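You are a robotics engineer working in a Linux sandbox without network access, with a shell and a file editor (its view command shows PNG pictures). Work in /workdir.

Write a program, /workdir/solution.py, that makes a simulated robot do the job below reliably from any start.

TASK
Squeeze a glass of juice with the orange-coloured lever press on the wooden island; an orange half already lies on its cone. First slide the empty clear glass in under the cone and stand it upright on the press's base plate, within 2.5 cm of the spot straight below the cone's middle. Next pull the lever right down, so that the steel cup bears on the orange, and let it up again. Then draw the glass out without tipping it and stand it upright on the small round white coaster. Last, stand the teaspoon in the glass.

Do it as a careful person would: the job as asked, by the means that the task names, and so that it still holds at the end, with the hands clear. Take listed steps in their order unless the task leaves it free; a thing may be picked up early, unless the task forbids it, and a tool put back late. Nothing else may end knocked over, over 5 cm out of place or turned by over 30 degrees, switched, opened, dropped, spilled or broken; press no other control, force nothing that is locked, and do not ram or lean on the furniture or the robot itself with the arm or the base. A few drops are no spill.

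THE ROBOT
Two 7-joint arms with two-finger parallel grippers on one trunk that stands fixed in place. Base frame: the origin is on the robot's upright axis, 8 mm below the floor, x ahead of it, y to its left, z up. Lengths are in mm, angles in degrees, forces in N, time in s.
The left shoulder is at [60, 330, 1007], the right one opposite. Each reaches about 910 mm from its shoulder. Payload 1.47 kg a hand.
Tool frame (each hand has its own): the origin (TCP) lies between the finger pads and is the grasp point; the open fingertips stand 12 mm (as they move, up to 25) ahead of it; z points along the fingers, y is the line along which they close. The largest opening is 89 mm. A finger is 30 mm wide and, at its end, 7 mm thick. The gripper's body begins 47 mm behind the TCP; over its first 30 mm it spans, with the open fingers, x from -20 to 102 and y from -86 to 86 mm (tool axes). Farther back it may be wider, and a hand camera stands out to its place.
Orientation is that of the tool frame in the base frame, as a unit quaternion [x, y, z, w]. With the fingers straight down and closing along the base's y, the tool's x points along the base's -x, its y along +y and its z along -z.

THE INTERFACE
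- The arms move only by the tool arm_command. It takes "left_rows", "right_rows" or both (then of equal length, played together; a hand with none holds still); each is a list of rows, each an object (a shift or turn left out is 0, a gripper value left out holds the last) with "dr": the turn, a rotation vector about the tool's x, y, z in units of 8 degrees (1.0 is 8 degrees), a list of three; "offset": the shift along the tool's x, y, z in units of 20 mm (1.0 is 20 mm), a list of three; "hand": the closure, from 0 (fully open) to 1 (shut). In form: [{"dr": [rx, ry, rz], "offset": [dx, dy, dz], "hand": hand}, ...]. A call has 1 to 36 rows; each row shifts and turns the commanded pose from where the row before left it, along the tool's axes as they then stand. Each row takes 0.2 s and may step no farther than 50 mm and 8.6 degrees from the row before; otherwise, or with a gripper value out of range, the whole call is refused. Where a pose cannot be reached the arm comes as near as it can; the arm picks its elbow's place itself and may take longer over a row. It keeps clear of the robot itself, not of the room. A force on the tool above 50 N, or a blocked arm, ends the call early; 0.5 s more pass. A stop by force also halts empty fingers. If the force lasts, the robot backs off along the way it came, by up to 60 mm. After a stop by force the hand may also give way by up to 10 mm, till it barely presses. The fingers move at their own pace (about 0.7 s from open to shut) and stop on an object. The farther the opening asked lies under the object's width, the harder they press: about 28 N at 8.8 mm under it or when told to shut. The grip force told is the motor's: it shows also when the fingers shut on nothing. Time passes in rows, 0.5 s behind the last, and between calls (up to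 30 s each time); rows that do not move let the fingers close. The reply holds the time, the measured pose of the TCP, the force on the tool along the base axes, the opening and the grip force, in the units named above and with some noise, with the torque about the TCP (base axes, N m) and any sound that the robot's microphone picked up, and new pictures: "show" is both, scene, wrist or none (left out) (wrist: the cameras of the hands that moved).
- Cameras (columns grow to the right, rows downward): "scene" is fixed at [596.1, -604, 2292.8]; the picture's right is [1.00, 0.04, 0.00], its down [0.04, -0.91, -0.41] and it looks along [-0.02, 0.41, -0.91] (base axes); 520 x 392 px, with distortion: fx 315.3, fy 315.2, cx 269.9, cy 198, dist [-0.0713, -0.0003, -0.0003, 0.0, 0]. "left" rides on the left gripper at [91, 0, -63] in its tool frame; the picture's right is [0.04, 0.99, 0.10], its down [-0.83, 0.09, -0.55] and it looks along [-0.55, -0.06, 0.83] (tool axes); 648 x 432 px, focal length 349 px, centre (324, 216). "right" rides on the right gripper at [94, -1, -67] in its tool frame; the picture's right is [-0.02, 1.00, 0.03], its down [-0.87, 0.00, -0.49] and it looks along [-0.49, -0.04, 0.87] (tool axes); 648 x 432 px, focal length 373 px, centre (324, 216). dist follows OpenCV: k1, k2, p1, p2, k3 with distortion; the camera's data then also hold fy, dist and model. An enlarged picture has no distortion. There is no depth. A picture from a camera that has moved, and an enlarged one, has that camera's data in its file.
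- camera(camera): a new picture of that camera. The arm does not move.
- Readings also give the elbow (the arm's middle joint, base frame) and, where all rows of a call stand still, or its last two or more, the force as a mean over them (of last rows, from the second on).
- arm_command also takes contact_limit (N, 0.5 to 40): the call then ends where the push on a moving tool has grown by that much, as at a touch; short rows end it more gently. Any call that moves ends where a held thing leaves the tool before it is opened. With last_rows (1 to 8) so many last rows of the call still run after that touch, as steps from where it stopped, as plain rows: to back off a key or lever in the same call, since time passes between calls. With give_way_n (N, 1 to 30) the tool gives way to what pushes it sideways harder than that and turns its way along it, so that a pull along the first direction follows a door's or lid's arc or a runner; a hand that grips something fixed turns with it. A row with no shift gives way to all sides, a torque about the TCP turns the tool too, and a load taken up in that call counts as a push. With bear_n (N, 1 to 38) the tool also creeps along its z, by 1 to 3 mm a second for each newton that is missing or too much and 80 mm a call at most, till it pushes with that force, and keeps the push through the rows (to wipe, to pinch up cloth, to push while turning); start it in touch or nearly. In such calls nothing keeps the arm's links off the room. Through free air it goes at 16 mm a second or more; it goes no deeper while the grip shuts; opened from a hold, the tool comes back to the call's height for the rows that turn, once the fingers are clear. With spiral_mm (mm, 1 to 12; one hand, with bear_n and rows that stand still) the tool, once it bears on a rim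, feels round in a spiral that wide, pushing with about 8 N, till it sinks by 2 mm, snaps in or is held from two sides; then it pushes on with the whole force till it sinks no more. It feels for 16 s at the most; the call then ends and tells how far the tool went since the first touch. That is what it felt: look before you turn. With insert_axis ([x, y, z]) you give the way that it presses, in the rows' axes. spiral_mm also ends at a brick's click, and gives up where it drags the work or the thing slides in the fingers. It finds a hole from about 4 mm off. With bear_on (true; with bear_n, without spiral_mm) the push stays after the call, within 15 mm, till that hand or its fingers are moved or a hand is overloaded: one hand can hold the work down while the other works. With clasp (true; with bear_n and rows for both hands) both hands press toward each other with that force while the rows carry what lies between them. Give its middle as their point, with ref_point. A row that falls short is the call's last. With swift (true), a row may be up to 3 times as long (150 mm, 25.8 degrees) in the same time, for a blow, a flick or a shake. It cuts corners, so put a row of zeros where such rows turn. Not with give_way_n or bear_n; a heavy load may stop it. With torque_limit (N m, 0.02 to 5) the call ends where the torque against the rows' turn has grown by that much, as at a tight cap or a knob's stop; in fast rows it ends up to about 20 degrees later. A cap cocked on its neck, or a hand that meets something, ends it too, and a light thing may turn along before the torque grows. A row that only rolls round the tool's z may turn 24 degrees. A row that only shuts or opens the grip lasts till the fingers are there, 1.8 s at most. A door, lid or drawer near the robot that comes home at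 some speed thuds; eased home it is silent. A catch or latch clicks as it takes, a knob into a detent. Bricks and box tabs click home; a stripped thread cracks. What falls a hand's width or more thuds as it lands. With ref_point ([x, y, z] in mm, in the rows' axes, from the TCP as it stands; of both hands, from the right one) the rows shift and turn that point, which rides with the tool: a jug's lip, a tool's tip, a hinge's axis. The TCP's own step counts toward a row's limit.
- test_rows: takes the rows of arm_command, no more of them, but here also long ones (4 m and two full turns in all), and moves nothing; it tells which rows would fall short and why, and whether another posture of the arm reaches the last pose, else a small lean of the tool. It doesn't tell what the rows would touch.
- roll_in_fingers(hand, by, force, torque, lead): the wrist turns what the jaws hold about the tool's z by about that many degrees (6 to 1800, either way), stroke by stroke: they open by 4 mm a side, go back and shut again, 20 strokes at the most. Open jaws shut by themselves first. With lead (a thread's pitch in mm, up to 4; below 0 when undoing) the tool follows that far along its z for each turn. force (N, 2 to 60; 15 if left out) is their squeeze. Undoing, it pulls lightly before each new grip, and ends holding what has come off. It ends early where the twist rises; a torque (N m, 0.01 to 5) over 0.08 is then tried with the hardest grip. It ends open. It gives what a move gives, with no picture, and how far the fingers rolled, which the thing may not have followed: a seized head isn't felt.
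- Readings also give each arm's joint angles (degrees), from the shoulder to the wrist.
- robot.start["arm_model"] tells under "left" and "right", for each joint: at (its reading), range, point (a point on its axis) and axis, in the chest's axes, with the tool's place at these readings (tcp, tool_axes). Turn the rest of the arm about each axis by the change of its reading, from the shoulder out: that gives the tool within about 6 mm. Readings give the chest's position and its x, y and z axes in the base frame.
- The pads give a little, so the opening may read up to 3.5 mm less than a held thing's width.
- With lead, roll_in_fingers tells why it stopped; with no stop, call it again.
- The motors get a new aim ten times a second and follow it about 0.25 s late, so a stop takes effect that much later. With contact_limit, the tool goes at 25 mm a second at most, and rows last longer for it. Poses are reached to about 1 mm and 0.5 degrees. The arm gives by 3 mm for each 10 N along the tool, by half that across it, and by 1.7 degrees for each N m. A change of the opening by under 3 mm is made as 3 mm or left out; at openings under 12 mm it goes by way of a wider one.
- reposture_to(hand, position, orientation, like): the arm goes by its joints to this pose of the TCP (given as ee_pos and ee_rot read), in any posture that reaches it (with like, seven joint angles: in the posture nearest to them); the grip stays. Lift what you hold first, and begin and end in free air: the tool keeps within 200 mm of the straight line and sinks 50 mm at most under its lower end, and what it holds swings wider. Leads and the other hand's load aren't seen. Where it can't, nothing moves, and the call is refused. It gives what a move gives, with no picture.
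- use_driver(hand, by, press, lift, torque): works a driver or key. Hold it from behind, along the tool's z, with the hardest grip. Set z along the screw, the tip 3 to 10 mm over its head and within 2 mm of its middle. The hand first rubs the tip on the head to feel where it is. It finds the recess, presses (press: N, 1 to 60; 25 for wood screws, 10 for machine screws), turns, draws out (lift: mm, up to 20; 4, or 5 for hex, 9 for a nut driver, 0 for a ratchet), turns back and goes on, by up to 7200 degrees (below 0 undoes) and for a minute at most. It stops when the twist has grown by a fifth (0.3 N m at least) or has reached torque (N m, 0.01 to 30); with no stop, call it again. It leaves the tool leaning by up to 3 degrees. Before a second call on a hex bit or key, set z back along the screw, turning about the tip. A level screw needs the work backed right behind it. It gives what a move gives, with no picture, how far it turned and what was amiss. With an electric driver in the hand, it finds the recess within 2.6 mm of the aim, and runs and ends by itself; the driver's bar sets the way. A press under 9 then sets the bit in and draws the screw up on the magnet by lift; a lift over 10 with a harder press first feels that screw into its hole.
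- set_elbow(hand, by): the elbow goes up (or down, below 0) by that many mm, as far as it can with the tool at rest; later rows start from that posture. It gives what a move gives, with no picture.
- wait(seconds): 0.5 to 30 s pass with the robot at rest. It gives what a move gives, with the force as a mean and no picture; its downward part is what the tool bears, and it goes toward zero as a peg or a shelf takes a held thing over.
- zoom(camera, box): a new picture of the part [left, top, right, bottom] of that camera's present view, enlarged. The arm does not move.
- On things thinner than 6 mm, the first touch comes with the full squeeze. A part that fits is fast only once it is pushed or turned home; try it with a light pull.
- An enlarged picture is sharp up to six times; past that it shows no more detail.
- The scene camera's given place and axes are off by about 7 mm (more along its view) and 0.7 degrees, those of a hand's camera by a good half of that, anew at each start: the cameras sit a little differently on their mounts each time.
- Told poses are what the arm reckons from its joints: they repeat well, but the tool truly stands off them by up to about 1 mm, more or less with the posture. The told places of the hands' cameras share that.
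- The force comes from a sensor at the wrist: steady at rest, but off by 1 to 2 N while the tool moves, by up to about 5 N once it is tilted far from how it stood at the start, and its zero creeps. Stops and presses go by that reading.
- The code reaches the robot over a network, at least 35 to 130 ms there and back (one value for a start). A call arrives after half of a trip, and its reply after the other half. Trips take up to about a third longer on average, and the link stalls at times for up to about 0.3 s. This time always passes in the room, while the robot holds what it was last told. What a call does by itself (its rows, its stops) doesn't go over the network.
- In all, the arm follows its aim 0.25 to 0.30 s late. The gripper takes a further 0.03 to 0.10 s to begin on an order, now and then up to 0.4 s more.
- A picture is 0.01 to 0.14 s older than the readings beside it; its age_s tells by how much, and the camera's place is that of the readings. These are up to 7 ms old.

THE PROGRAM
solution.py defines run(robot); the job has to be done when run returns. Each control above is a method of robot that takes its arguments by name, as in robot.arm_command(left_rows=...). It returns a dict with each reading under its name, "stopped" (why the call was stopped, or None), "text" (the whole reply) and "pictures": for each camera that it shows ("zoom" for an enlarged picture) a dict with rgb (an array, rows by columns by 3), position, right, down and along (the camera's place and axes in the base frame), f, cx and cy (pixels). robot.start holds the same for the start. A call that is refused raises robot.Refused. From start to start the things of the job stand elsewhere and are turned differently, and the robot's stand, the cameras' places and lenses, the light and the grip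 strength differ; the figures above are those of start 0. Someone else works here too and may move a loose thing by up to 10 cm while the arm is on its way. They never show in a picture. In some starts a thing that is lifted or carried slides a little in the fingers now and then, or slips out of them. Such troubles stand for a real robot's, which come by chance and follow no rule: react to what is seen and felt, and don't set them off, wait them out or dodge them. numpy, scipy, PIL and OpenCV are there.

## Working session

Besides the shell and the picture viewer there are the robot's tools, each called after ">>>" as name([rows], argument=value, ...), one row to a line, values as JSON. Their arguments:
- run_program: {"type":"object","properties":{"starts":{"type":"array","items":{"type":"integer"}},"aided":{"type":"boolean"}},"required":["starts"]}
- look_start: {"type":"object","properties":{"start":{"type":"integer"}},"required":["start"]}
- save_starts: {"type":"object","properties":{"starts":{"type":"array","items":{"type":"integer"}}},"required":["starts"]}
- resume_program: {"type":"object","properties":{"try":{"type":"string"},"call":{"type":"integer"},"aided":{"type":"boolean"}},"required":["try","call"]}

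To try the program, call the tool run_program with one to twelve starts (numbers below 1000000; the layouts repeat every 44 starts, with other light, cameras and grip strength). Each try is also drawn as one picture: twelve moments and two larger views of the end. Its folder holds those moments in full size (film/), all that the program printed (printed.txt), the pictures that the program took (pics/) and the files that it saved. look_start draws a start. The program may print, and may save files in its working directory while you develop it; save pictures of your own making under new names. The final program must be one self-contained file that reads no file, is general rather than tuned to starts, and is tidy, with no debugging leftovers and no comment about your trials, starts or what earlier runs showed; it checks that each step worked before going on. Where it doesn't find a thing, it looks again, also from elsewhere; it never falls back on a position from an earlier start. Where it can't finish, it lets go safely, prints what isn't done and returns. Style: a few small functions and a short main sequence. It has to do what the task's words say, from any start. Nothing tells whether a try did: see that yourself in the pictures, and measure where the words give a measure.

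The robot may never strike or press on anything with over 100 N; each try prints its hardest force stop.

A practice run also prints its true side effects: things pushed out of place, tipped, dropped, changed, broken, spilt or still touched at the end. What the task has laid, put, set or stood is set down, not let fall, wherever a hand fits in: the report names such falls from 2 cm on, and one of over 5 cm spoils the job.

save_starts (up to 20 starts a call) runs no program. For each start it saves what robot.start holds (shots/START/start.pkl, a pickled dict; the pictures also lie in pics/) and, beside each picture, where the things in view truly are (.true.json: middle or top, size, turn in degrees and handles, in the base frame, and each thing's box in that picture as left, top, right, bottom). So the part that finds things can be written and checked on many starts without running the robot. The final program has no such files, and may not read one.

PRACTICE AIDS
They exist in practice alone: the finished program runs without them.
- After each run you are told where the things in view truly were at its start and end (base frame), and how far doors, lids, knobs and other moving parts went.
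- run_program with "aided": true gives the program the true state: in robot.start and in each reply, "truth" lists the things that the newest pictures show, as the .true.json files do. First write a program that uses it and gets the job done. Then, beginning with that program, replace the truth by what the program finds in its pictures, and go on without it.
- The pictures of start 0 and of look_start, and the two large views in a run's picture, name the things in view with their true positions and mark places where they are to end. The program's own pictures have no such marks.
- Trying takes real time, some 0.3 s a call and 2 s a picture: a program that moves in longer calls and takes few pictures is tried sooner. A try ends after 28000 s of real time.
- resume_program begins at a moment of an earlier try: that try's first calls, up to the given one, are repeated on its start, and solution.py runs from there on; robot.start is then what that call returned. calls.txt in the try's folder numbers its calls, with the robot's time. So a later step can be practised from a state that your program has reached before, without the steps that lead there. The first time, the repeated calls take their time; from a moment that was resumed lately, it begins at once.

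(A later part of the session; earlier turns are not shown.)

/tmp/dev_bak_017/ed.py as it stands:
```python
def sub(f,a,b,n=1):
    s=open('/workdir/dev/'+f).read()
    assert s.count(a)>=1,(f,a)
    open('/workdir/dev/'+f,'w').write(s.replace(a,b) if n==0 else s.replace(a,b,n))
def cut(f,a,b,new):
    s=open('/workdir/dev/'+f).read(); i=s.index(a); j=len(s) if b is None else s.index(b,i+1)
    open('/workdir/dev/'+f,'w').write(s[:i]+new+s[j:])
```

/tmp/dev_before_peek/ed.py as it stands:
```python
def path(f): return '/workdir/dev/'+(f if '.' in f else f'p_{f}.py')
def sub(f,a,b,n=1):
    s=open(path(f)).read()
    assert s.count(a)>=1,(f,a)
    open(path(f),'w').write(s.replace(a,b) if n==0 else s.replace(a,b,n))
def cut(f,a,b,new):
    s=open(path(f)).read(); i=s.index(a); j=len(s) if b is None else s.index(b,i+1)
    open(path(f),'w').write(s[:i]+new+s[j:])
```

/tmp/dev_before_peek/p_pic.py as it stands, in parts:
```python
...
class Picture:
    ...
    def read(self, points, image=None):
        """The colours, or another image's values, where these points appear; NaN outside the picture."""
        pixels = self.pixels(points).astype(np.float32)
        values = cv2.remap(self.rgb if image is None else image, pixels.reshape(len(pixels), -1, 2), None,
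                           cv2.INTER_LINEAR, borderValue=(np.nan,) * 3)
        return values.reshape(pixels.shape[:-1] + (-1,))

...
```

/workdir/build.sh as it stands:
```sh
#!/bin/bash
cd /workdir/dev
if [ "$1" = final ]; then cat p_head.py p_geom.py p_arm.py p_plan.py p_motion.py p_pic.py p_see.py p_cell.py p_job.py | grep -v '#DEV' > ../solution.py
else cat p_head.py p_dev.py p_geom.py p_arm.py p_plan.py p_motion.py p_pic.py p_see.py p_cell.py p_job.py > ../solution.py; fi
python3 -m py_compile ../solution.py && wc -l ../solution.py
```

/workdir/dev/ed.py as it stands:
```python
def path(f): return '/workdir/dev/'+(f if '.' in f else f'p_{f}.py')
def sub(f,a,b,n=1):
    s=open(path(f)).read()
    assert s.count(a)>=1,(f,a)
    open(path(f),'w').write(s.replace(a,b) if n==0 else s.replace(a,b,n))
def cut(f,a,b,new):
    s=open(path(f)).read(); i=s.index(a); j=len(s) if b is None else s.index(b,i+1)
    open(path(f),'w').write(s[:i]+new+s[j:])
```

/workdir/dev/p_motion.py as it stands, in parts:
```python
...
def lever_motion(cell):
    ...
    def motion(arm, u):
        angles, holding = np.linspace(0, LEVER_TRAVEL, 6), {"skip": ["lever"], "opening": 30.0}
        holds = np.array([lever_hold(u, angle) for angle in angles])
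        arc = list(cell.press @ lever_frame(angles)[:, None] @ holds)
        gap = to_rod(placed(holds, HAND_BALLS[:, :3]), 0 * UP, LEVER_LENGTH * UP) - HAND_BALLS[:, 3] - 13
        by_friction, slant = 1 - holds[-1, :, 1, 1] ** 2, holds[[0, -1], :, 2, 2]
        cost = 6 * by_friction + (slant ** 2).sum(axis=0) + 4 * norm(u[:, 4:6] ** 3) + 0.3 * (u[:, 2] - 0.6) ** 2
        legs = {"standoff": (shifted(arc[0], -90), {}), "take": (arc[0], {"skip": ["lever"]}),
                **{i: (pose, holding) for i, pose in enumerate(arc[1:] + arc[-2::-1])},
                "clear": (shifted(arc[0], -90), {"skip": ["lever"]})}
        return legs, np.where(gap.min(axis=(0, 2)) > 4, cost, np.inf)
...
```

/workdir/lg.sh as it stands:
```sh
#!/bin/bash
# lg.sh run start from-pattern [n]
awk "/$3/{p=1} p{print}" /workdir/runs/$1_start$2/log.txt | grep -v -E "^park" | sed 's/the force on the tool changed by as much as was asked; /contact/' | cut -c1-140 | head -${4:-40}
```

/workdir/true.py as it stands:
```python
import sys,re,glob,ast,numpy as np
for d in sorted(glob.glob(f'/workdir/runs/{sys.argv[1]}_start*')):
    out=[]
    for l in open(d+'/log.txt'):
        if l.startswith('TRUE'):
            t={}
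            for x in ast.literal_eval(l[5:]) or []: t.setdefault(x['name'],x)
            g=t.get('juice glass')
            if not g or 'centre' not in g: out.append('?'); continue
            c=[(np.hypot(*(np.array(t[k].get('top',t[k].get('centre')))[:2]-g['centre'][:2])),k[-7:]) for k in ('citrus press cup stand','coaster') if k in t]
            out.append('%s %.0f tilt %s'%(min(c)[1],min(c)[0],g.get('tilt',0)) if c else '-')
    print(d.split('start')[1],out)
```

```bash
cd /workdir && ./build.sh; cp solution.py bak/sol_026.py; python3 true.py 026; python3 summ.py 026; ./lg.sh 026 47 "STEP squeeze" 32 | grep -v "see "
```

```text
1588 ../solution.py
45 ['p stand 3 tilt 0', 'coaster 2 tilt 0']
46 ['p stand 6 tilt 0', 'coaster 1 tilt 0']
47 ['p stand 5 tilt 0', 'coaster 3 tilt 0']
50 ['p stand 2 tilt 0', 'coaster 5 tilt 0']
93 ['p stand 5 tilt 0', 'coaster 5 tilt 0']
45 cone:l3.6 err7 off13/1/0/3 sc0.57 dw0.0 dn3.5 | lev:l3.9 84.8@39.2 | ster:l2.6 off0/2/1/2 sc0.55 dw0.0 dn0.2 | sp:r1.8 in[1.9] sc0.27   
46 cone:l2.6 err4 off1/0/1/1 sc0.50 dw0.0 dn-0.3 | lev:l4.0 83.8@4.4 | ster:r3.6l1.1 off2/2/0/1/4 sc0.43 dw0.8 dn-2.6 | sp:r2.7l1.1 in[-2.5] sc0.82   
47 cone:r2.7r0.6 err8 off3/54/1/2/2 sc0.45 dw0.0 dn0.6 | lev:l2.9r0.6 83.1@6.1 | ster:r2.7r0.6r0.6 off1/1/0/4/2 sc0.55 dw0.0 dn-1.9 | sp:r4.9r0.6r0.5r0.5 in[-4.3] sc0.17 [('glass', 53)]  
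50 cone:l3.6r0.7 err5 off8/1/1/2 sc0.52 dw0.0 dn-1.6 | lev:l3.3r0.8 85.3@38.2 | ster:l3.4r0.8 off1/1/0/1 sc0.52 dw0.0 dn2.7 | sp:r2.3 in[-0.6] sc0.73   
93 cone:l3.4 err4 off2/2/1/2 sc0.50 dw0.0 dn1.2 | lev:r6.7 84.9@40.7 | ster:r3.9 off1/1/0/2 sc0.53 dw0.0 dn4.8 | sp:r2.0 in[-0.0] sc0.29 [('spoon', 73)]  
STEP squeeze 255.0
plan lever_motion left 2.9 400 [-0.77, -0.09, 0.19, -0.28, 0.25, -0.31]
   standoff [ 612.6  207.6 1448.8] w 88.8 F [-0.8  2.8 -4.9]
   take [ 675.3  144.8 1463.8] w 88.8 F [-0.7  2.6 -5.1]
   grip 27.6 22.1 [-0.6  4.7 -2.6]
   lever 71.5 70.5 push 0.2 [-0.2 -0.4  0.3] 27.6
   lever 73.0 72.1 push 0.5 [ 1.  -1.9  0.7] 27.6
   lever 74.5 73.7 push 0.8 [-0.5  0.2  0.8] 27.6
   lever 76.0 74.8 push 2.3 [ 1.1 -1.7  2.4] 27.6
   lever 77.5 75.5 push 6.0 [ 1.8 -3.   6.1] 27.6
   lever 79.0 76.1 push 9.6 [ 1.2 -2.1  9.7] 28.1
   lever 80.5 76.5 push 14.3 [ 2.5 -3.5 14.3] 28.4
   lever 82.0 76.9 push 20.2 [ 3.1 -3.6 20.2] 29.1
   lever 83.5 77.9 push 23.2 [ 3.1 -3.9 23.2] 29.1
   lever 84.1 78.3 push 24.0 [ 2.9 -3.5 24. ] 29.1
   lever 84.7 78.6 push 24.3 [ 3.2 -3.3 24.3] 29.6
   lever 85.3 79.0 push 26.0 [ 2.9 -4.  25.9] 29.6
   lever 85.9 79.5 push 26.7 [ 3.2 -3.4 26.7] 29.6
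   lever 86.5 80.1 push 27.2 [ 4.4 -5.5 27.1] 29.6
   lever 87.1 80.4 push 28.5 [ 3.8 -5.7 28.4] 30.0
      > 303.7 ['heard: thud']
   lever 87.7 80.8 push 29.1 [ 3.6 -4.9 29. ] 30.0
   lever 88.3 81.0 push 30.6 [ 3.  -4.8 30.5] 30.0
   lever 88.9 81.6 push 31.7 [ 1.9 -5.4 31.5] 30.0
   lever 89.5 82.1 push 32.4 [ 1.7 -5.4 32.2] 30.0
   lever 90.1 82.5 push 33.1 [ 2.2 -5.5 33. ] 30.0
   lever 90.7 82.8 push 34.7 [ 1.5 -5.2 34.6] 30.4
   lever 91.3 83.2 push 35.0 [ 3.1 -6.6 34.9] 30.4
   lever 91.9 83.8 push 35.7 [ 2.9 -6.4 35.6] 30.4
   lever 92.5 83.9 push 37.9 [ 2.8 -6.6 37.8] 30.4
      > 320.9 ['stopped in row 1 (left hand): the held thing left the tool; the commanded pose is now the measured one']
```

View /workdir/runs/026_start47/film.png

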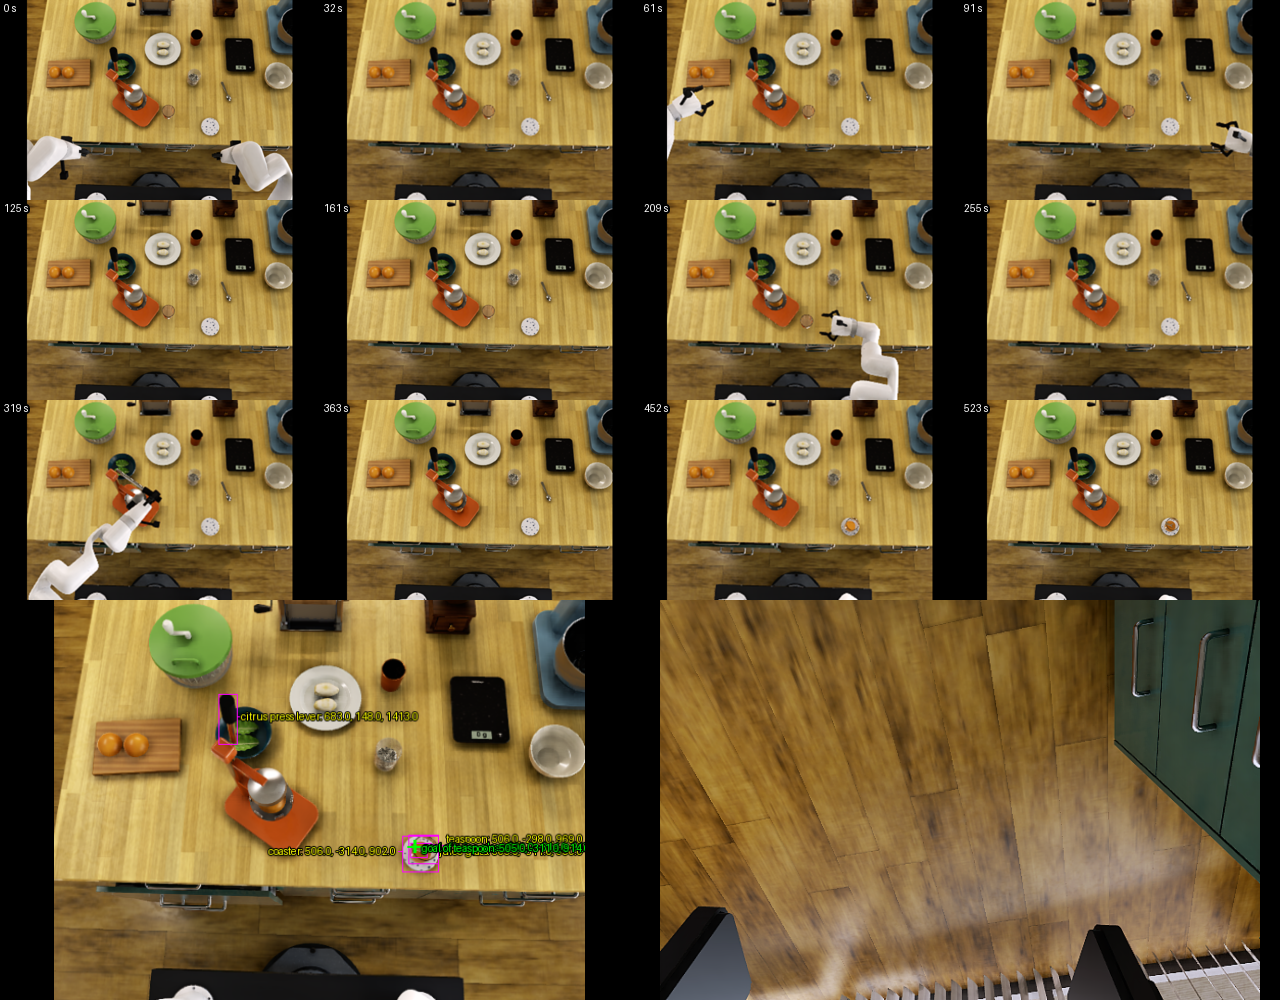

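```bash
cd /workdir && python3 - <<'E'
import glob,re,numpy as np
rows=[]
for d in sorted(glob.glob('runs/01[5-9]*')+glob.glob('runs/02[46]*')):
    try: L=open(d+'/log.txt').read()
    except: continue
    if 'STEP squeeze' not in L: continue
    s=L.split('STEP squeeze')[1].split('STEP')[0]
    g=re.findall(r'grip [\d.]+ ([\d.]+)',s); l=np.array(re.findall(r'lever [\d.]+ ([\d.]+) push ([-\d.]+) \[[^\]]*\] ([\d.]+)',s),float)
    u=re.findall(r'plan lever.*\[(.*)\]',s)
    if not g or len(l)<3: continue
    r=205+20*float(u[0].split(',')[2])
    ok=l[np.maximum.accumulate(l[:,1])==l[:,1]]
    rows.append((float(g[0]),d[5:].replace('_start','.'),'%.0f'%(np.interp(81,ok[:,0],ok[:,1])*r/215),'%.0f'%(np.interp(84,ok[:,0],ok[:,1])*r/215),'w%.0f'%l[:,2].max(),'L' if 'left the tool' in s else ''))
for r in sorted(rows): print(*r,end=' | ')
E
./lg.sh 026 47 "left the tool" 8;  ./lg.sh 026 46 "lever 89" 14
```

```text
20.6 018.23 18 22 w34  | 22.1 026.47 30 37 w31 L | 24.0 019.3 24 31 w31  | 24.3 017.14 24 29 w31  | 25.4 015.8 20 26 w31  | 25.6 017.17 29 35 w30  | 25.7 024.56 27 34 w33  | 25.7 024.92 28 35 w30  | 25.9 024.67 21 26 w31  | 26.1 024.58 26 31 w31  | 26.3 015.11 20 26 w32  | 26.5 018.29 24 31 w31  | 27.0 019.26 29 35 w31  | 27.2 017.12 28 35 w32  | 27.3 019.4 28 35 w31  | 27.4 017.18 18 24 w31  | 27.4 018.21 28 37 w30  | 27.4 024.59 24 31 w30  | 27.4 026.93 29 35 w30  | 27.5 017.20 25 30 w31  | 27.5 026.46 21 26 w33  | 27.6 018.27 19 25 w31  | 27.6 019.0 22 27 w30  | 27.6 024.63 24 30 w31  | 27.7 017.19 27 32 w31  | 27.7 018.22 20 26 w31  | 27.8 024.49 29 34 w30  | 27.9 015.13 25 32 w30  | 27.9 019.1 22 28 w30  | 28.0 017.16 22 27 w31  | 28.0 019.24 29 37 w30  | 28.0 019.31 21 27 w30  | 28.1 015.10 21 26 w30  | 28.1 018.15 25 31 w31  | 28.1 019.25 24 30 w32  | 28.1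 024.44 21 26 w31  | 28.1 024.48 27 34 w31  | 28.1 026.45 21 26 w31  | 28.2 019.28 25 31 w30  | 28.2 024.62 20 26 w32  | 28.3 017.15 23 28 w34  | 28.3 019.15 25 30 w32  | 28.3 019.2 22 26 w31  | 28.3 019.30 25 31 w30  | 28.3 024.94 22 27 w30  | 28.4 015.9 27 33 w31  | 28.4 026.50 21 26 w31  |       > 320.9 ['stopped in row 1 (left hand): the held thing left the tool; the commanded pose is now the measured one']
   lever 93.1 83.1 push 6.1 [ 0.6 -3.1  5.8] 30.8
   up 1.4 [0.3 4.2 1.2]
   clear [ 611.2  201.9 1446.1] w 88.8 F [-1.2  2.3 -5.5]
      see press scene [615.1 111.2 900. ] off [ 0.1 -0.2] h -34.8 size 0.991 score 0.56
      see glass scene [618.2  99.8 918. ] off [17.8  9.2] h 0.0 size 1.090 score 0.15
plan view_motion right 0.6 400 [0.48, 0.03, 0.26, 0.31, -0.22, -0.62]
      see coaster hand [ 503.5 -313.2  900. ] off [ 0.1 -0. ] h 0.0 size 1.027 score 0.81
   lever 89.5 83.1 push 24.5 [ 1.5  1.2 25. ] 30.4
   lever 90.1 83.7 push 24.6 [ 1.5  0.9 25.1] 30.4
   lever 90.7 84.1 push 25.1 [ 1.4  1.7 25.8] 30.8
   lever 91.3 84.6 push 26.1 [ 1.   0.9 26.7] 30.8
   lever 91.9 84.7 push 27.1 [ 1.6  0.3 27.7] 30.8
   lever 92.5 85.0 push 28.2 [ 1.4  0.8 29. ] 31.2
   lever 93.1 85.0 push 30.0 [ 1.8  0.8 30.9] 31.6
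   lever 93.7 85.0 push 32.7 [ 1.9  0.7 33.8] 32.0
   lever 94.3 85.0 push 34.3 [-0.3  0.3 35.2] 32.4
   lever 94.9 85.0 push 36.4 [-0.4  0.3 37.4] 32.8
      > 290.5 ['stopped in row 1 (left hand): the arm was blocked; the commanded pose is now the measured one']
   lever 95.5 83.8 push 4.4 [-0.1  1.1  4.8] 32.8
   up 1.1 [-0.7  1.   0.3]
   clear [ 654.1  372.5 1467.5] w 88.8 F [0.2 0.1 0.1]
```

```bash
cd /workdir && python3 - <<'E'
exec(open('dev/ed.py').read())
sub('motion','0.3 * (u[:, 2] - 0.6) ** 2','0.6 * (u[:, 2] - 0.8) ** 2')
E
./build.sh
```

```text
1588 ../solution.py
```

>>> run_program(starts=[51,52,53,54,55,57,60,61,100,102,103,107])

```text
start 51: the program ran to its end; ended at 371 s after 227 calls; force stops 0; side effects: none; picture: runs/027_start51/film.png
truly, at the start (base frame, mm): juice glass middle [686.0, 49.0, 947.0], turned 36.0 degrees; citrus press cup stand top [712.0, 246.0, 919.0], turned 150.0 degrees; citrus press lever middle [783.0, 305.0, 1415.0], turned to -0.0 degrees (shut 0.0, open 85.0); coaster middle [808.0, -280.0, 904.0], turned -156.0 degrees; teaspoon middle [612.0, -195.0, 905.0], turned 178.0 degrees; juice glass top [686.0, 49.0, 910.0], turned 36.0 degrees; citrus press cup middle [715.0, 252.0, 1194.0], slid to 0.0 (shut 0.0, open 78.0); orange half middle [712.0, 246.0, 1091.0], turned 80.0 degrees
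truly, at the end (base frame, mm): juice glass middle [809.0, -281.0, 952.0], turned -5.0 degrees; citrus press cup stand top [712.0, 246.0, 919.0], turned 150.0 degrees; citrus press lever middle [783.0, 305.0, 1415.0], turned to -0.0 degrees (shut 0.0, open 85.0); coaster middle [808.0, -280.0, 904.0], turned -156.0 degrees; teaspoon middle [809.0, -281.0, 979.0], turned 152.0 degrees; juice glass top [809.0, -281.0, 916.0], turned -5.0 degrees
truly, parts that move: citrus press lever turns from 0 (shut) to 85 (open) degrees: -0 at the start, -0 to 85 on the way, -0 at the end; citrus press cup slides from 0 (shut) to 78 (open) mm: 0 at the start, 0 to 77 on the way, 0 at the end; cutlery drawer slides from 0 (shut) to 360 (open) mm: 0 at the start, 0 to 0 on the way, 0 at the end; kitchen scale tare button slides from 0 (shut) to 2 (open) mm: -0 at the start, -0 to -0 on the way, -0 at the end; utensil drawer slides from 0 (shut) to 360 (open) mm: 0 at the start, 0 to 0 on the way, 0 at the end; spice drawer slides from 0 (shut) to 360 (open) mm: 0 at the start, 0 to 0 on the way, 0 at the end; baking drawer slides from 0 (shut) to 360 (open) mm: 62.2 at the start, 62.2 to 62.2 on the way, 62.2 at the end
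The job is done.

start 52: the program ran to its end; ended at 332 s after 218 calls; force stops 0; side effects: none; picture: runs/027_start52/film.png
truly, at the start (base frame, mm): juice glass middle [502.0, -46.0, 937.0], turned -67.0 degrees; citrus press cup stand top [501.0, 214.0, 912.0], turned 143.0 degrees; citrus press lever middle [579.0, 264.0, 1408.0], turned to -0.0 degrees (shut 0.0, open 85.0); coaster middle [358.0, -113.0, 897.0], turned 60.0 degrees; teaspoon middle [409.0, -425.0, 897.0], turned -75.0 degrees; juice glass top [502.0, -46.0, 903.0], turned -67.0 degrees; citrus press cup middle [505.0, 218.0, 1187.0], slid to 0.0 (shut 0.0, open 78.0); orange half middle [501.0, 214.0, 1084.0], turned 73.0 degrees; citrus press middle [513.0, 230.0, 1082.0], turned -37.0 degrees
truly, at the end (base frame, mm): juice glass middle [357.0, -116.0, 943.0], turned -41.0 degrees; citrus press cup stand top [501.0, 214.0, 912.0], turned 143.0 degrees; citrus press lever middle [579.0, 264.0, 1408.0], turned to -0.0 degrees (shut 0.0, open 85.0); coaster middle [358.0, -113.0, 897.0], turned 60.0 degrees; teaspoon middle [358.0, -116.0, 968.0], turned 30.0 degrees; juice glass top [357.0, -116.0, 909.0], turned -41.0 degrees
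truly, parts that move: citrus press lever turns from 0 (shut) to 85 (open) degrees: -0 at the start, -0 to 85 on the way, -0 at the end; citrus press cup slides from 0 (shut) to 78 (open) mm: 0 at the start, 0 to 77 on the way, 0 at the end; cutlery drawer slides from 0 (shut) to 360 (open) mm: 36.7 at the start, 36.7 to 36.7 on the way, 36.7 at the end; kitchen scale tare button slides from 0 (shut) to 2 (open) mm: -0 at the start, -0 to -0 on the way, -0 at the end; utensil drawer slides from 0 (shut) to 360 (open) mm: 0 at the start, 0 to 0 on the way, 0 at the end; spice drawer slides from 0 (shut) to 360 (open) mm: 0 at the start, 0 to 0 on the way, 0 at the end
The job is done.

start 53: the program ran to its end; ended at 351 s after 226 calls; force stops 0; side effects: none; picture: runs/027_start53/film.png
truly, at the start (base frame, mm): juice glass middle [671.0, -138.0, 947.0], turned -137.0 degrees; citrus press cup stand top [519.0, 103.0, 920.0], turned 169.0 degrees; citrus press lever middle [567.0, 182.0, 1416.0], turned to -0.0 degrees (shut 0.0, open 85.0); coaster middle [577.0, -473.0, 905.0], turned 119.0 degrees; teaspoon middle [349.0, -521.0, 905.0], turned -47.0 degrees; juice glass top [671.0, -138.0, 911.0], turned -137.0 degrees; citrus press cup middle [520.0, 109.0, 1195.0], slid to 0.0 (shut 0.0, open 78.0); orange half middle [519.0, 103.0, 1092.0], turned 99.0 degrees; citrus press middle [523.0, 123.0, 1089.0], turned -11.0 degrees
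truly, at the end (base frame, mm): juice glass middle [582.0, -473.0, 953.0], turned -154.0 degrees; citrus press cup stand top [519.0, 103.0, 920.0], turned 169.0 degrees; citrus press lever middle [567.0, 182.0, 1416.0], turned to -0.0 degrees (shut 0.0, open 85.0); coaster middle [577.0, -473.0, 905.0], turned 119.0 degrees; teaspoon middle [592.0, -465.0, 972.0], turned -141.0 degrees; juice glass top [582.0, -473.0, 917.0], turned -154.0 degrees
truly, parts that move: citrus press lever turns from 0 (shut) to 85 (open) degrees: -0 at the start, -0 to 85 on the way, -0 at the end; citrus press cup slides from 0 (shut) to 78 (open) mm: 0 at the start, 0 to 77 on the way, 0 at the end; kitchen scale tare button slides from 0 (shut) to 2 (open) mm: -0 at the start, -0 to -0 on the way, -0 at the end; utensil drawer slides from 0 (shut) to 360 (open) mm: 0 at the start, 0 to 0 on the way, 0 at the end
The job is done.

start 54: the program ran to its end; ended at 349 s after 216 calls; force stops 0; side effects: none; picture: runs/027_start54/film.png
truly, at the start (base frame, mm): juice glass middle [395.0, -53.0, 953.0], turned -81.0 degrees; citrus press cup stand top [619.0, 286.0, 927.0], turned 140.0 degrees; citrus press lever middle [699.0, 331.0, 1423.0], turned to -0.0 degrees (shut 0.0, open 85.0); coaster middle [505.0, -196.0, 912.0], turned -3.0 degrees; teaspoon middle [534.0, -313.0, 912.0], turned 151.0 degrees; juice glass top [395.0, -53.0, 918.0], turned -81.0 degrees; citrus press cup middle [623.0, 291.0, 1202.0], slid to 0.0 (shut 0.0, open 78.0); orange half middle [619.0, 286.0, 1099.0], turned 70.0 degrees; citrus press middle [632.0, 301.0, 1097.0], turned -40.0 degrees
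truly, at the end (base frame, mm): juice glass middle [507.0, -198.0, 959.0], turned -165.0 degrees; citrus press cup stand top [619.0, 286.0, 927.0], turned 140.0 degrees; citrus press lever middle [699.0, 331.0, 1423.0], turned to -0.0 degrees (shut 0.0, open 85.0); coaster middle [505.0, -196.0, 912.0], turned -3.0 degrees; teaspoon middle [511.0, -210.0, 977.0], turned 105.0 degrees; juice glass top [507.0, -198.0, 924.0], turned -165.0 degrees
truly, parts that move: citrus press lever turns from 0 (shut) to 85 (open) degrees: -0 at the start, -0 to 85 on the way, -0 at the end; citrus press cup slides from 0 (shut) to 78 (open) mm: 0 at the start, 0 to 77 on the way, 0 at the end; cutlery drawer slides from 0 (shut) to 360 (open) mm: 0 at the start, 0 to 0 on the way, 0 at the end; utensil drawer slides from 0 (shut) to 360 (open) mm: 0 at the start, 0 to 0 on the way, 0 at the end; kitchen scale tare button slides from 0 (shut) to 2 (open) mm: -0 at the start, -0 to -0 on the way, -0 at the end; wrap drawer slides from 0 (shut) to 360 (open) mm: 0 at the start, 0 to 0 on the way, 0 at the end; spice drawer slides from 0 (shut) to 360 (open) mm: 0 at the start, 0 to 0 on the way, 0 at the end; mixer whisk turns from 0 (shut) to 180 (open) degrees: -0 at the start, -0 to -0 on the way, -0 at the end
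The job is done.

start 55: the program ran to its end; ended at 427 s after 253 calls; force stops 0; side effects: none; picture: runs/027_start55/film.png
truly, at the start (base frame, mm): juice glass middle [618.0, -117.0, 942.0], turned -93.0 degrees; citrus press cup stand top [715.0, 293.0, 917.0], turned 143.0 degrees; citrus press lever middle [793.0, 343.0, 1413.0], turned to -0.0 degrees (shut 0.0, open 85.0); coaster middle [835.0, -227.0, 902.0], turned 42.0 degrees; teaspoon middle [633.0, -255.0, 902.0], turned -115.0 degrees; juice glass top [618.0, -117.0, 908.0], turned -93.0 degrees; citrus press cup middle [719.0, 298.0, 1192.0], slid to 0.0 (shut 0.0, open 78.0); orange half middle [715.0, 293.0, 1089.0], turned 73.0 degrees
truly, at the end (base frame, mm): juice glass middle [833.0, -227.0, 948.0], turned -88.0 degrees; citrus press cup stand top [715.0, 293.0, 917.0], turned 143.0 degrees; citrus press lever middle [793.0, 343.0, 1413.0], turned to -0.0 degrees (shut 0.0, open 85.0); coaster middle [835.0, -227.0, 902.0], turned 42.0 degrees; teaspoon middle [836.0, -224.0, 973.0], turned 120.0 degrees; juice glass top [833.0, -227.0, 914.0], turned -88.0 degrees
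truly, parts that move: citrus press lever turns from 0 (shut) to 85 (open) degrees: -0 at the start, -0 to 85 on the way, -0 at the end; citrus press cup slides from 0 (shut) to 78 (open) mm: 0 at the start, 0 to 77 on the way, 0 at the end; cutlery drawer slides from 0 (shut) to 360 (open) mm: 0 at the start, 0 to 0 on the way, 0 at the end; utensil drawer slides from 0 (shut) to 360 (open) mm: 0 at the start, 0 to 0 on the way, 0 at the end; kitchen scale tare button slides from 0 (shut) to 2 (open) mm: -0 at the start, -0 to -0 on the way, -0 at the end; spice drawer slides from 0 (shut) to 360 (open) mm: 0 at the start, 0 to 0 on the way, 0 at the end
The job is done.

start 57: the program ran to its end; ended at 356 s after 223 calls; force stops 0; side effects: none; picture: runs/027_start57/film.png
truly, at the start (base frame, mm): juice glass middle [408.0, -194.0, 951.0], turned 87.0 degrees; citrus press cup stand top [585.0, 303.0, 927.0], turned 137.0 degrees; citrus press lever middle [668.0, 344.0, 1423.0], turned to -0.0 degrees (shut 0.0, open 85.0); coaster middle [502.0, -84.0, 912.0], turned -180.0 degrees; teaspoon middle [545.0, -206.0, 912.0], turned 44.0 degrees; juice glass top [408.0, -194.0, 918.0], turned 87.0 degrees; citrus press cup middle [590.0, 307.0, 1202.0], slid to 0.0 (shut 0.0, open 78.0); orange half middle [585.0, 303.0, 1099.0], turned 67.0 degrees; citrus press middle [599.0, 317.0, 1097.0], turned -43.0 degrees
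truly, at the end (base frame, mm): juice glass middle [498.0, -80.0, 957.0], turned 65.0 degrees; citrus press cup stand top [585.0, 303.0, 927.0], turned 137.0 degrees; citrus press lever middle [668.0, 344.0, 1423.0], turned to -0.0 degrees (shut 0.0, open 85.0); coaster middle [502.0, -84.0, 912.0], turned -180.0 degrees; teaspoon middle [509.0, -85.0, 975.0], turned 154.0 degrees; juice glass top [498.0, -80.0, 923.0], turned 65.0 degrees
truly, parts that move: citrus press lever turns from 0 (shut) to 85 (open) degrees: -0 at the start, -0 to 85 on the way, -0 at the end; citrus press cup slides from 0 (shut) to 78 (open) mm: 0 at the start, 0 to 77 on the way, 0 at the end; cutlery drawer slides from 0 (shut) to 360 (open) mm: 40.2 at the start, 40.2 to 40.2 on the way, 40.2 at the end; utensil drawer slides from 0 (shut) to 360 (open) mm: 0 at the start, 0 to 0 on the way, 0 at the end; kitchen scale tare button slides from 0 (shut) to 2 (open) mm: -0 at the start, -0 to -0 on the way, -0 at the end; wrap drawer slides from 0 (shut) to 360 (open) mm: 0 at the start, 0 to 0 on the way, 0 at the end; spice drawer slides from 0 (shut) to 360 (open) mm: 40.7 at the start, 40.7 to 40.7 on the way, 40.7 at the end
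The job is done.

start 60: the program ran to its end; ended at 349 s after 222 calls; force stops 0; side effects: none; picture: runs/027_start60/film.png
truly, at the start (base frame, mm): juice glass middle [521.0, -99.0, 945.0], turned -112.0 degrees; citrus press cup stand top [669.0, 132.0, 920.0], turned 156.0 degrees; citrus press lever middle [733.0, 199.0, 1416.0], turned to -0.0 degrees (shut 0.0, open 85.0); coaster middle [565.0, -262.0, 905.0], turned 34.0 degrees; teaspoon middle [651.0, -392.0, 905.0], turned 157.0 degrees; juice glass top [521.0, -99.0, 911.0], turned -112.0 degrees; citrus press cup middle [671.0, 138.0, 1195.0], slid to 0.0 (shut 0.0, open 78.0); orange half middle [669.0, 132.0, 1092.0], turned 86.0 degrees
truly, at the end (base frame, mm): juice glass middle [564.0, -259.0, 951.0], turned -96.0 degrees; citrus press cup stand top [668.0, 132.0, 920.0], turned 156.0 degrees; citrus press lever middle [733.0, 199.0, 1416.0], turned to -0.0 degrees (shut 0.0, open 85.0); coaster middle [565.0, -262.0, 905.0], turned 34.0 degrees; teaspoon middle [563.0, -280.0, 974.0], turned 90.0 degrees; juice glass top [564.0, -259.0, 917.0], turned -96.0 degrees
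truly, parts that move: citrus press lever turns from 0 (shut) to 85 (open) degrees: -0 at the start, -0 to 85 on the way, -0 at the end; citrus press cup slides from 0 (shut) to 78 (open) mm: 0 at the start, 0 to 77 on the way, 0 at the end; cutlery drawer slides from 0 (shut) to 360 (open) mm: 0 at the start, 0 to 0 on the way, 0 at the end; utensil drawer slides from 0 (shut) to 360 (open) mm: 0 at the start, 0 to 0 on the way, 0 at the end; kitchen scale tare button slides from 0 (shut) to 2 (open) mm: -0 at the start, -0 to -0 on the way, -0 at the end; wrap drawer slides from 0 (shut) to 360 (open) mm: 0 at the start, 0 to 0 on the way, 0 at the end; spice drawer slides from 0 (shut) to 360 (open) mm: 0 at the start, 0 to 0 on the way, 0 at the end
The job is done.

start 61: the program ran to its end; ended at 368 s after 226 calls; force stops 0; side effects: none; picture: runs/027_start61/film.png
truly, at the start (base frame, mm): juice glass middle [543.0, 27.0, 949.0], turned -25.0 degrees; citrus press cup stand top [658.0, 308.0, 923.0], turned 171.0 degrees; citrus press lever middle [704.0, 389.0, 1419.0], turned to -0.0 degrees (shut 0.0, open 85.0); coaster middle [641.0, -320.0, 908.0], turned -25.0 degrees; teaspoon middle [610.0, -134.0, 908.0], turned 161.0 degrees; juice glass top [543.0, 27.0, 914.0], turned -25.0 degrees; citrus press cup middle [659.0, 314.0, 1198.0], slid to 0.0 (shut 0.0, open 78.0); orange half middle [658.0, 308.0, 1095.0], turned 101.0 degrees; citrus press middle [662.0, 328.0, 1092.0], turned -9.0 degrees
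truly, at the end (base frame, mm): juice glass middle [641.0, -321.0, 955.0], turned -55.0 degrees; citrus press lever middle [704.0, 389.0, 1419.0], turned to -0.0 degrees (shut 0.0, open 85.0); coaster middle [641.0, -320.0, 908.0], turned -25.0 degrees; teaspoon middle [640.0, -334.0, 974.0], turned 87.0 degrees; juice glass top [641.0, -321.0, 920.0], turned -55.0 degrees
truly, parts that move: citrus press lever turns from 0 (shut) to 85 (open) degrees: -0 at the start, -0 to 84.8 on the way, -0 at the end; citrus press cup slides from 0 (shut) to 78 (open) mm: 0 at the start, 0 to 76.8 on the way, 0 at the end; cutlery drawer slides from 0 (shut) to 360 (open) mm: 63.4 at the start, 63.4 to 63.4 on the way, 63.4 at the end; utensil drawer slides from 0 (shut) to 360 (open) mm: 63.1 at the start, 63.1 to 63.1 on the way, 63.1 at the end; spice drawer slides from 0 (shut) to 360 (open) mm: 0 at the start, 0 to 0 on the way, 0 at the end; kitchen scale tare button slides from 0 (shut) to 2 (open) mm: -0 at the start, -0 to -0 on the way, -0 at the end
The job is done.

start 100: the program ran to its end; ended at 376 s after 230 calls; force stops 0; side effects: none; picture: runs/027_start100/film.png
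truly, at the start (base frame, mm): juice glass middle [331.0, -538.0, 935.0], turned 180.0 degrees; citrus press cup stand top [733.0, -268.0, 910.0], turned 133.0 degrees; citrus press lever middle [818.0, -232.0, 1406.0], turned to -0.0 degrees (shut 0.0, open 85.0); coaster middle [506.0, -713.0, 895.0], turned 162.0 degrees; teaspoon middle [205.0, -676.0, 895.0], turned 92.0 degrees; juice glass top [331.0, -538.0, 901.0], turned 180.0 degrees; citrus press cup middle [737.0, -264.0, 1185.0], slid to 0.0 (shut 0.0, open 78.0); orange half middle [733.0, -268.0, 1082.0], turned 63.0 degrees
truly, at the end (base frame, mm): juice glass middle [499.0, -713.0, 941.0], turned 137.0 degrees; citrus press cup stand top [733.0, -268.0, 910.0], turned 133.0 degrees; citrus press lever middle [818.0, -232.0, 1406.0], turned to -0.0 degrees (shut 0.0, open 85.0); coaster middle [506.0, -713.0, 895.0], turned 162.0 degrees; teaspoon middle [505.0, -723.0, 959.0], turned 128.0 degrees; juice glass top [499.0, -713.0, 907.0], turned 137.0 degrees
truly, parts that move: citrus press lever turns from 0 (shut) to 85 (open) degrees: -0 at the start, -0 to 84.5 on the way, -0 at the end; citrus press cup slides from 0 (shut) to 78 (open) mm: 0 at the start, 0 to 76.5 on the way, 0 at the end; utensil drawer slides from 0 (shut) to 360 (open) mm: 31.7 at the start, 31.7 to 31.7 on the way, 31.7 at the end; mixer whisk turns from 0 (shut) to 180 (open) degrees: -0 at the start, -0 to -0 on the way, -0 at the end; kitchen scale tare button slides from 0 (shut) to 2 (open) mm: -0 at the start, -0 to -0 on the way, -0 at the end; spice drawer slides from 0 (shut) to 360 (open) mm: 0 at the start, 0 to 0 on the way, 0 at the end; cutlery drawer slides from 0 (shut) to 360 (open) mm: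 32.1 at the start, 32.1 to 32.1 on the way, 32.1 at the end; wrap drawer slides from 0 (shut) to 360 (open) mm: 0 at the start, 0 to 0 on the way, 0 at the end
The job is done.

start 102: the program ran to its end; ended at 353 s after 218 calls; force stops 0; side effects: none; picture: runs/027_start102/film.png
truly, at the start (base frame, mm): juice glass middle [485.0, -616.0, 952.0], turned 89.0 degrees; citrus press cup stand top [691.0, -336.0, 925.0], turned 103.0 degrees; citrus press lever middle [782.0, -348.0, 1420.0], turned to -0.0 degrees (shut 0.0, open 85.0); coaster middle [409.0, -805.0, 910.0], turned -101.0 degrees; teaspoon middle [278.0, -581.0, 910.0], turned 15.0 degrees; juice glass top [485.0, -616.0, 916.0], turned 89.0 degrees; citrus press cup middle [697.0, -334.0, 1200.0], slid to 0.0 (shut 0.0, open 78.0); orange half middle [691.0, -336.0, 1097.0], turned 33.0 degrees
truly, at the end (base frame, mm): juice glass middle [412.0, -807.0, 957.0], turned 61.0 degrees; citrus press cup stand top [690.0, -336.0, 925.0], turned 103.0 degrees; citrus press lever middle [782.0, -348.0, 1420.0], turned to -0.0 degrees (shut 0.0, open 85.0); coaster middle [409.0, -805.0, 910.0], turned -101.0 degrees; teaspoon middle [406.0, -818.0, 976.0], turned 61.0 degrees
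truly, parts that move: citrus press lever turns from 0 (shut) to 85 (open) degrees: -0 at the start, -0 to 85 on the way, -0 at the end; citrus press cup slides from 0 (shut) to 78 (open) mm: 0 at the start, 0 to 77 on the way, 0 at the end; cutlery drawer slides from 0 (shut) to 360 (open) mm: 0 at the start, 0 to 0 on the way, 0 at the end; utensil drawer slides from 0 (shut) to 360 (open) mm: 44.3 at the start, 44.3 to 44.3 on the way, 44.3 at the end; spice drawer slides from 0 (shut) to 360 (open) mm: 0 at the start, 0 to 0 on the way, 0 at the end; wrap drawer slides from 0 (shut) to 360 (open) mm: 44.4 at the start, 44.4 to 44.4 on the way, 44.4 at the end; kitchen scale tare button slides from 0 (shut) to 2 (open) mm: -0 at the start, -0 to -0 on the way, -0 at the end
The job is done.

start 103: the program ran to its end; ended at 358 s after 217 calls; force stops 0; side effects: none; picture: runs/027_start103/film.png
truly, at the start (base frame, mm): juice glass middle [499.0, -665.0, 949.0], turned 47.0 degrees; citrus press cup stand top [652.0, -535.0, 923.0], turned 112.0 degrees; citrus press lever middle [745.0, -532.0, 1418.0], turned to -0.0 degrees (shut 0.0, open 85.0); coaster middle [220.0, -826.0, 907.0], turned 166.0 degrees; teaspoon middle [94.0, -900.0, 908.0], turned 144.0 degrees; juice glass top [499.0, -665.0, 913.0], turned 47.0 degrees; citrus press cup middle [658.0, -533.0, 1197.0], slid to 0.0 (shut 0.0, open 78.0); orange half middle [652.0, -535.0, 1095.0], turned 42.0 degrees
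truly, at the end (base frame, mm): juice glass middle [222.0, -827.0, 955.0], turned 10.0 degrees; citrus press cup stand top [652.0, -535.0, 923.0], turned 112.0 degrees; citrus press lever middle [745.0, -532.0, 1418.0], turned to -0.0 degrees (shut 0.0, open 85.0); coaster middle [220.0, -826.0, 907.0], turned 166.0 degrees; teaspoon middle [241.0, -828.0, 977.0], turned 175.0 degrees; juice glass top [222.0, -827.0, 919.0], turned 10.0 degrees
truly, parts that move: citrus press lever turns from 0 (shut) to 85 (open) degrees: -0 at the start, -0 to 85 on the way, -0 at the end; citrus press cup slides from 0 (shut) to 78 (open) mm: 0 at the start, 0 to 77 on the way, 0 at the end; cutlery drawer slides from 0 (shut) to 360 (open) mm: 0 at the start, 0 to 0 on the way, 0 at the end; spice drawer slides from 0 (shut) to 360 (open) mm: 0 at the start, 0 to 0 on the way, 0 at the end; baking drawer slides from 0 (shut) to 360 (open) mm: 71.4 at the start, 71.4 to 71.4 on the way, 71.4 at the end; kitchen scale tare button slides from 0 (shut) to 2 (open) mm: -0 at the start, -0 to -0 on the way, -0 at the end
The job is done.

start 107: the program ran to its end; ended at 418 s after 290 calls; force stops 0; side effects: none; picture: runs/027_start107/film.png
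truly, at the start (base frame, mm): juice glass middle [369.0, -580.0, 948.0], turned 38.0 degrees; citrus press cup stand top [635.0, -460.0, 924.0], turned 127.0 degrees; citrus press lever middle [724.0, -433.0, 1420.0], turned to -0.0 degrees (shut 0.0, open 85.0); coaster middle [304.0, -722.0, 909.0], turned 118.0 degrees; teaspoon middle [194.0, -955.0, 909.0], turned 65.0 degrees; juice glass top [369.0, -580.0, 914.0], turned 38.0 degrees; citrus press cup middle [640.0, -456.0, 1199.0], slid to 0.0 (shut 0.0, open 78.0); orange half middle [635.0, -460.0, 1096.0], turned 57.0 degrees; citrus press middle [651.0, -448.0, 1093.0], turned -53.0 degrees
truly, at the end (base frame, mm): juice glass middle [303.0, -724.0, 954.0], turned -11.0 degrees; citrus press cup stand top [635.0, -460.0, 924.0], turned 127.0 degrees; citrus press lever middle [724.0, -433.0, 1420.0], turned to -0.0 degrees (shut 0.0, open 85.0); coaster middle [304.0, -722.0, 909.0], turned 118.0 degrees; teaspoon middle [306.0, -742.0, 975.0], turned 96.0 degrees; juice glass top [303.0, -724.0, 920.0], turned -11.0 degrees
truly, parts that move: citrus press lever turns from 0 (shut) to 85 (open) degrees: -0 at the start, -0 to 85 on the way, -0 at the end; citrus press cup slides from 0 (shut) to 78 (open) mm: 0 at the start, 0 to 77 on the way, 0 at the end; utensil drawer slides from 0 (shut) to 360 (open) mm: 0 at the start, 0 to 0 on the way, 0 at the end; kitchen scale tare button slides from 0 (shut) to 2 (open) mm: -0 at the start, -0 to -0 on the way, -0 at the end; wrap drawer slides from 0 (shut) to 360 (open) mm: 71.9 at the start, 71.9 to 71.9 on the way, 71.9 at the end; spice drawer slides from 0 (shut) to 360 (open) mm: 0 at the start, 0 to 0 on the way, 0 at the end; dial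 turns from 0 (shut) to 355 (open) degrees: 0 at the start, 0 to 0 on the way, 0 at the end; mixer whisk turns from 0 (shut) to 180 (open) degrees: -0 at the start, -0 to -0 on the way, -0 at the end
Trouble: the spoon didn't reach the glass's floor
The job is done.
```

```bash
cd /workdir; cp solution.py bak/sol_027.py; python3 summ.py 027; ./lg.sh 027 107 "STEP put_spoon" 40 | grep -v scene; awk 'length>120 && !/#DEV/{print FILENAME": "FNR": "length}' dev/p_{head,geom,arm,plan,motion,pic,see,cell,job}.py
```

```text
51 cone:r2.9 err2 off7/3/3/1 sc0.58 dw0.0 dn0.8 | lev:l3.4 85.5@40.2 | ster:r2.7 off0/1/0/2 sc0.55 dw2.0 dn-3.4 | sp:r2.3 in[-2.7] sc1.07   
52 cone:r2.7 err4 off2/1/0/2 sc0.53 dw0.0 dn0.4 | lev:l2.3 85.1@37.9 | ster:r2.8 off3/2/1/1 sc0.52 dw0.0 dn-0.6 | sp:r1.3 in[-1.8] sc0.39   
53 cone:l3.7 err6 off5/2/2/2 sc0.50 dw0.0 dn-3.4 | lev:l2.7 85.1@38.7 | ster:r2.9 off2/0/1/2 sc0.47 dw0.0 dn3.2 | sp:r2.0 in[-5.9] sc0.57   
54 cone:r3.0 err4 off6/2/0/2 sc0.39 dw0.0 dn0.3 | lev:l3.2 84.9@38.6 | ster:l3.2 off3/4/3/4 sc0.57 dw0.0 dn4.9 | sp:r3.3 in[2.4] sc0.38   
55 cone:l3.3 err1 off8/2/2/2 sc0.50 dw1.2 dn-2.9 | lev:l6.0 85.5@40.7 | ster:l3.2N off3/4/0/1 sc0.54 dw0.0 dn-0.7 | ster:r1.8 off5/2/1/1 sc0.55 dw0.4 dn-2.2 | sp:r1.8 in[-0.9] sc0.95   
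57 cone:r3.1 err8 off7/1/0/1 sc0.52 dw0.0 dn-0.3 | lev:l3.8 85.3@39.8 | ster:r3.0 off0/1/0/2 sc0.60 dw0.0 dn-1.0 | sp:r2.4 in[0.4] sc0.23   
60 cone:r3.1 err4 off3/1/0/2 sc0.58 dw0.8 dn0.9 | lev:l2.9 85.3@37.2 | ster:r2.5 off2/1/1/2 sc0.53 dw1.2 dn15.0 | sp:r2.4 in[-2.3] sc0.87   
61 cone:r2.9 err8 off5/1/4/2 sc0.53 dw0.0 dn0.4 | lev:l3.9 85.0@39.0 | ster:r2.7 off1/4/0/2 sc0.55 dw0.0 dn0.0 | sp:r2.0 in[9.9] sc0.16   
100 cone:r3.4 err7 off5/4/1/1 sc0.57 dw0.0 dn0.3 | lev:r7.3 84.4@34.5 | ster:r5.3! off3/1/1/2 sc0.43 dw0.0 dn1.2 | sp:r2.2 in[-3.0] sc0.47   
102 cone:r3.0 err11 off10/0/0/2 sc0.53 dw0.0 dn-0.3 | lev:r6.5 85.2@38.6 | ster:r2.5 off2/3/1/1 sc0.32 dw0.0 dn0.4 | sp:r1.7 in[3.6] sc0.28   
103 cone:r2.9 err7 off4/2/2/1 sc0.58 dw0.0 dn0.0 | lev:r5.2 85.2@38.9 | ster:r2.1 off1/0/1/0 sc0.60 dw0.0 dn0.9 | sp:r1.9 in[-2.8] sc0.76   
107 cone:r2.9 err10 off4/4/4/3 sc0.57 dw0.0 dn0.3 | lev:r3.2 85.1@40.6 | ster:r2.8 off1/3/0/1 sc0.55 dw0.0 dn0.4 | sp:r6.5r0.6N in[] sc0.31 | sp:r2.3 in[87.9] sc1.00   T
STEP put_spoon_in_glass 298.1
NOPLAN spoon_motion
plan fetch_motion right 6.5 400 [-0.89, 0.84, 0.24, -0.95, -0.28, -0.27]
      see spoon hand [ 194.2 -953.9  906.6] off [3.8 0.9] h -115.7 size 0.970 score 0.81
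   near [ 199.2 -934.6  956.6] w 60.0 F [0.2 0.7 0.1]
      see spoon hand [ 194.8 -954.   906.6] off [ 0.6 -0.1] h -115.2 size 0.981 score 0.57
      > 315.5 ['stopped in row 7 (right hand): contact']
   touch 1.3 [-0.2  0.8  0.6]
   grip 13.2 27.5 [ 0.8 -0.1  2.4]
   raised [ 200.4 -935.3  949. ] w 13.2 F [ 0.2  0.5 -0.4]
   via [ 179.1 -850.2  949.9] w 13.2 F [ 0.4  0.7 -0.5]
   over [ 164.6 -782.2  950.3] w 13.2 F [ 0.4  0.4 -0.3]
      > 325.6 ['stopped in row 8 (right hand): contact']
plan view_motion right 0.6 400 [0.68, -0.23, 0.16, -0.46, 0.37, 0.68]
      see spoon hand [ 157.1 -813.7  906.6] off [-37.7 140.3] h -99.9 size 1.040 score 0.31
STEP put_spoon_in_glass 364.8
plan spoon_motion right 2.3 400 [-0.58, 0.86, -0.18, 0.18, 0.1, -0.17]
      see spoon hand [ 161.7 -802.7  906.6] off [3.4 0.7] h -99.5 size 1.002 score 1.00
   near [ 153.7 -849.9  965.5] w 36.4 F [ 0.3 -0.1  0.1]
      see spoon hand [ 162.7 -802.5  906.6] off [1.  0.3] h -99.4 size 1.009 score 1.04
      > 379.3 ['stopped in row 6 (right hand): contact']
   touch 0.5 [ 0.4 -0.4  0.1]
   grip 13.2 28.1 [ 0.3 -0.4 -0.1]
   raised [ 154.8 -850.5  996.7] w 12.8 F [ 0.4 -0.2 -0.4]
   via [ 217.7 -796.4 1133. ] w 12.8 F [ 0.4  0.8 -1.8]
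   over [ 278.7 -739.2 1132.8] w 12.8 F [ 0.1  0.5 -2.3]
      > 392.1 ['stopped in row 5 (right hand): the held thing left the tool; the commanded pose is now the measured one']
   in False 87.9 [-0.2  0.8 -1.7] 0.0
TROUBLE the spoon didn't reach the glass's floor
dev/p_pic.py: 50: 128
dev/p_cell.py: 122: 122
```

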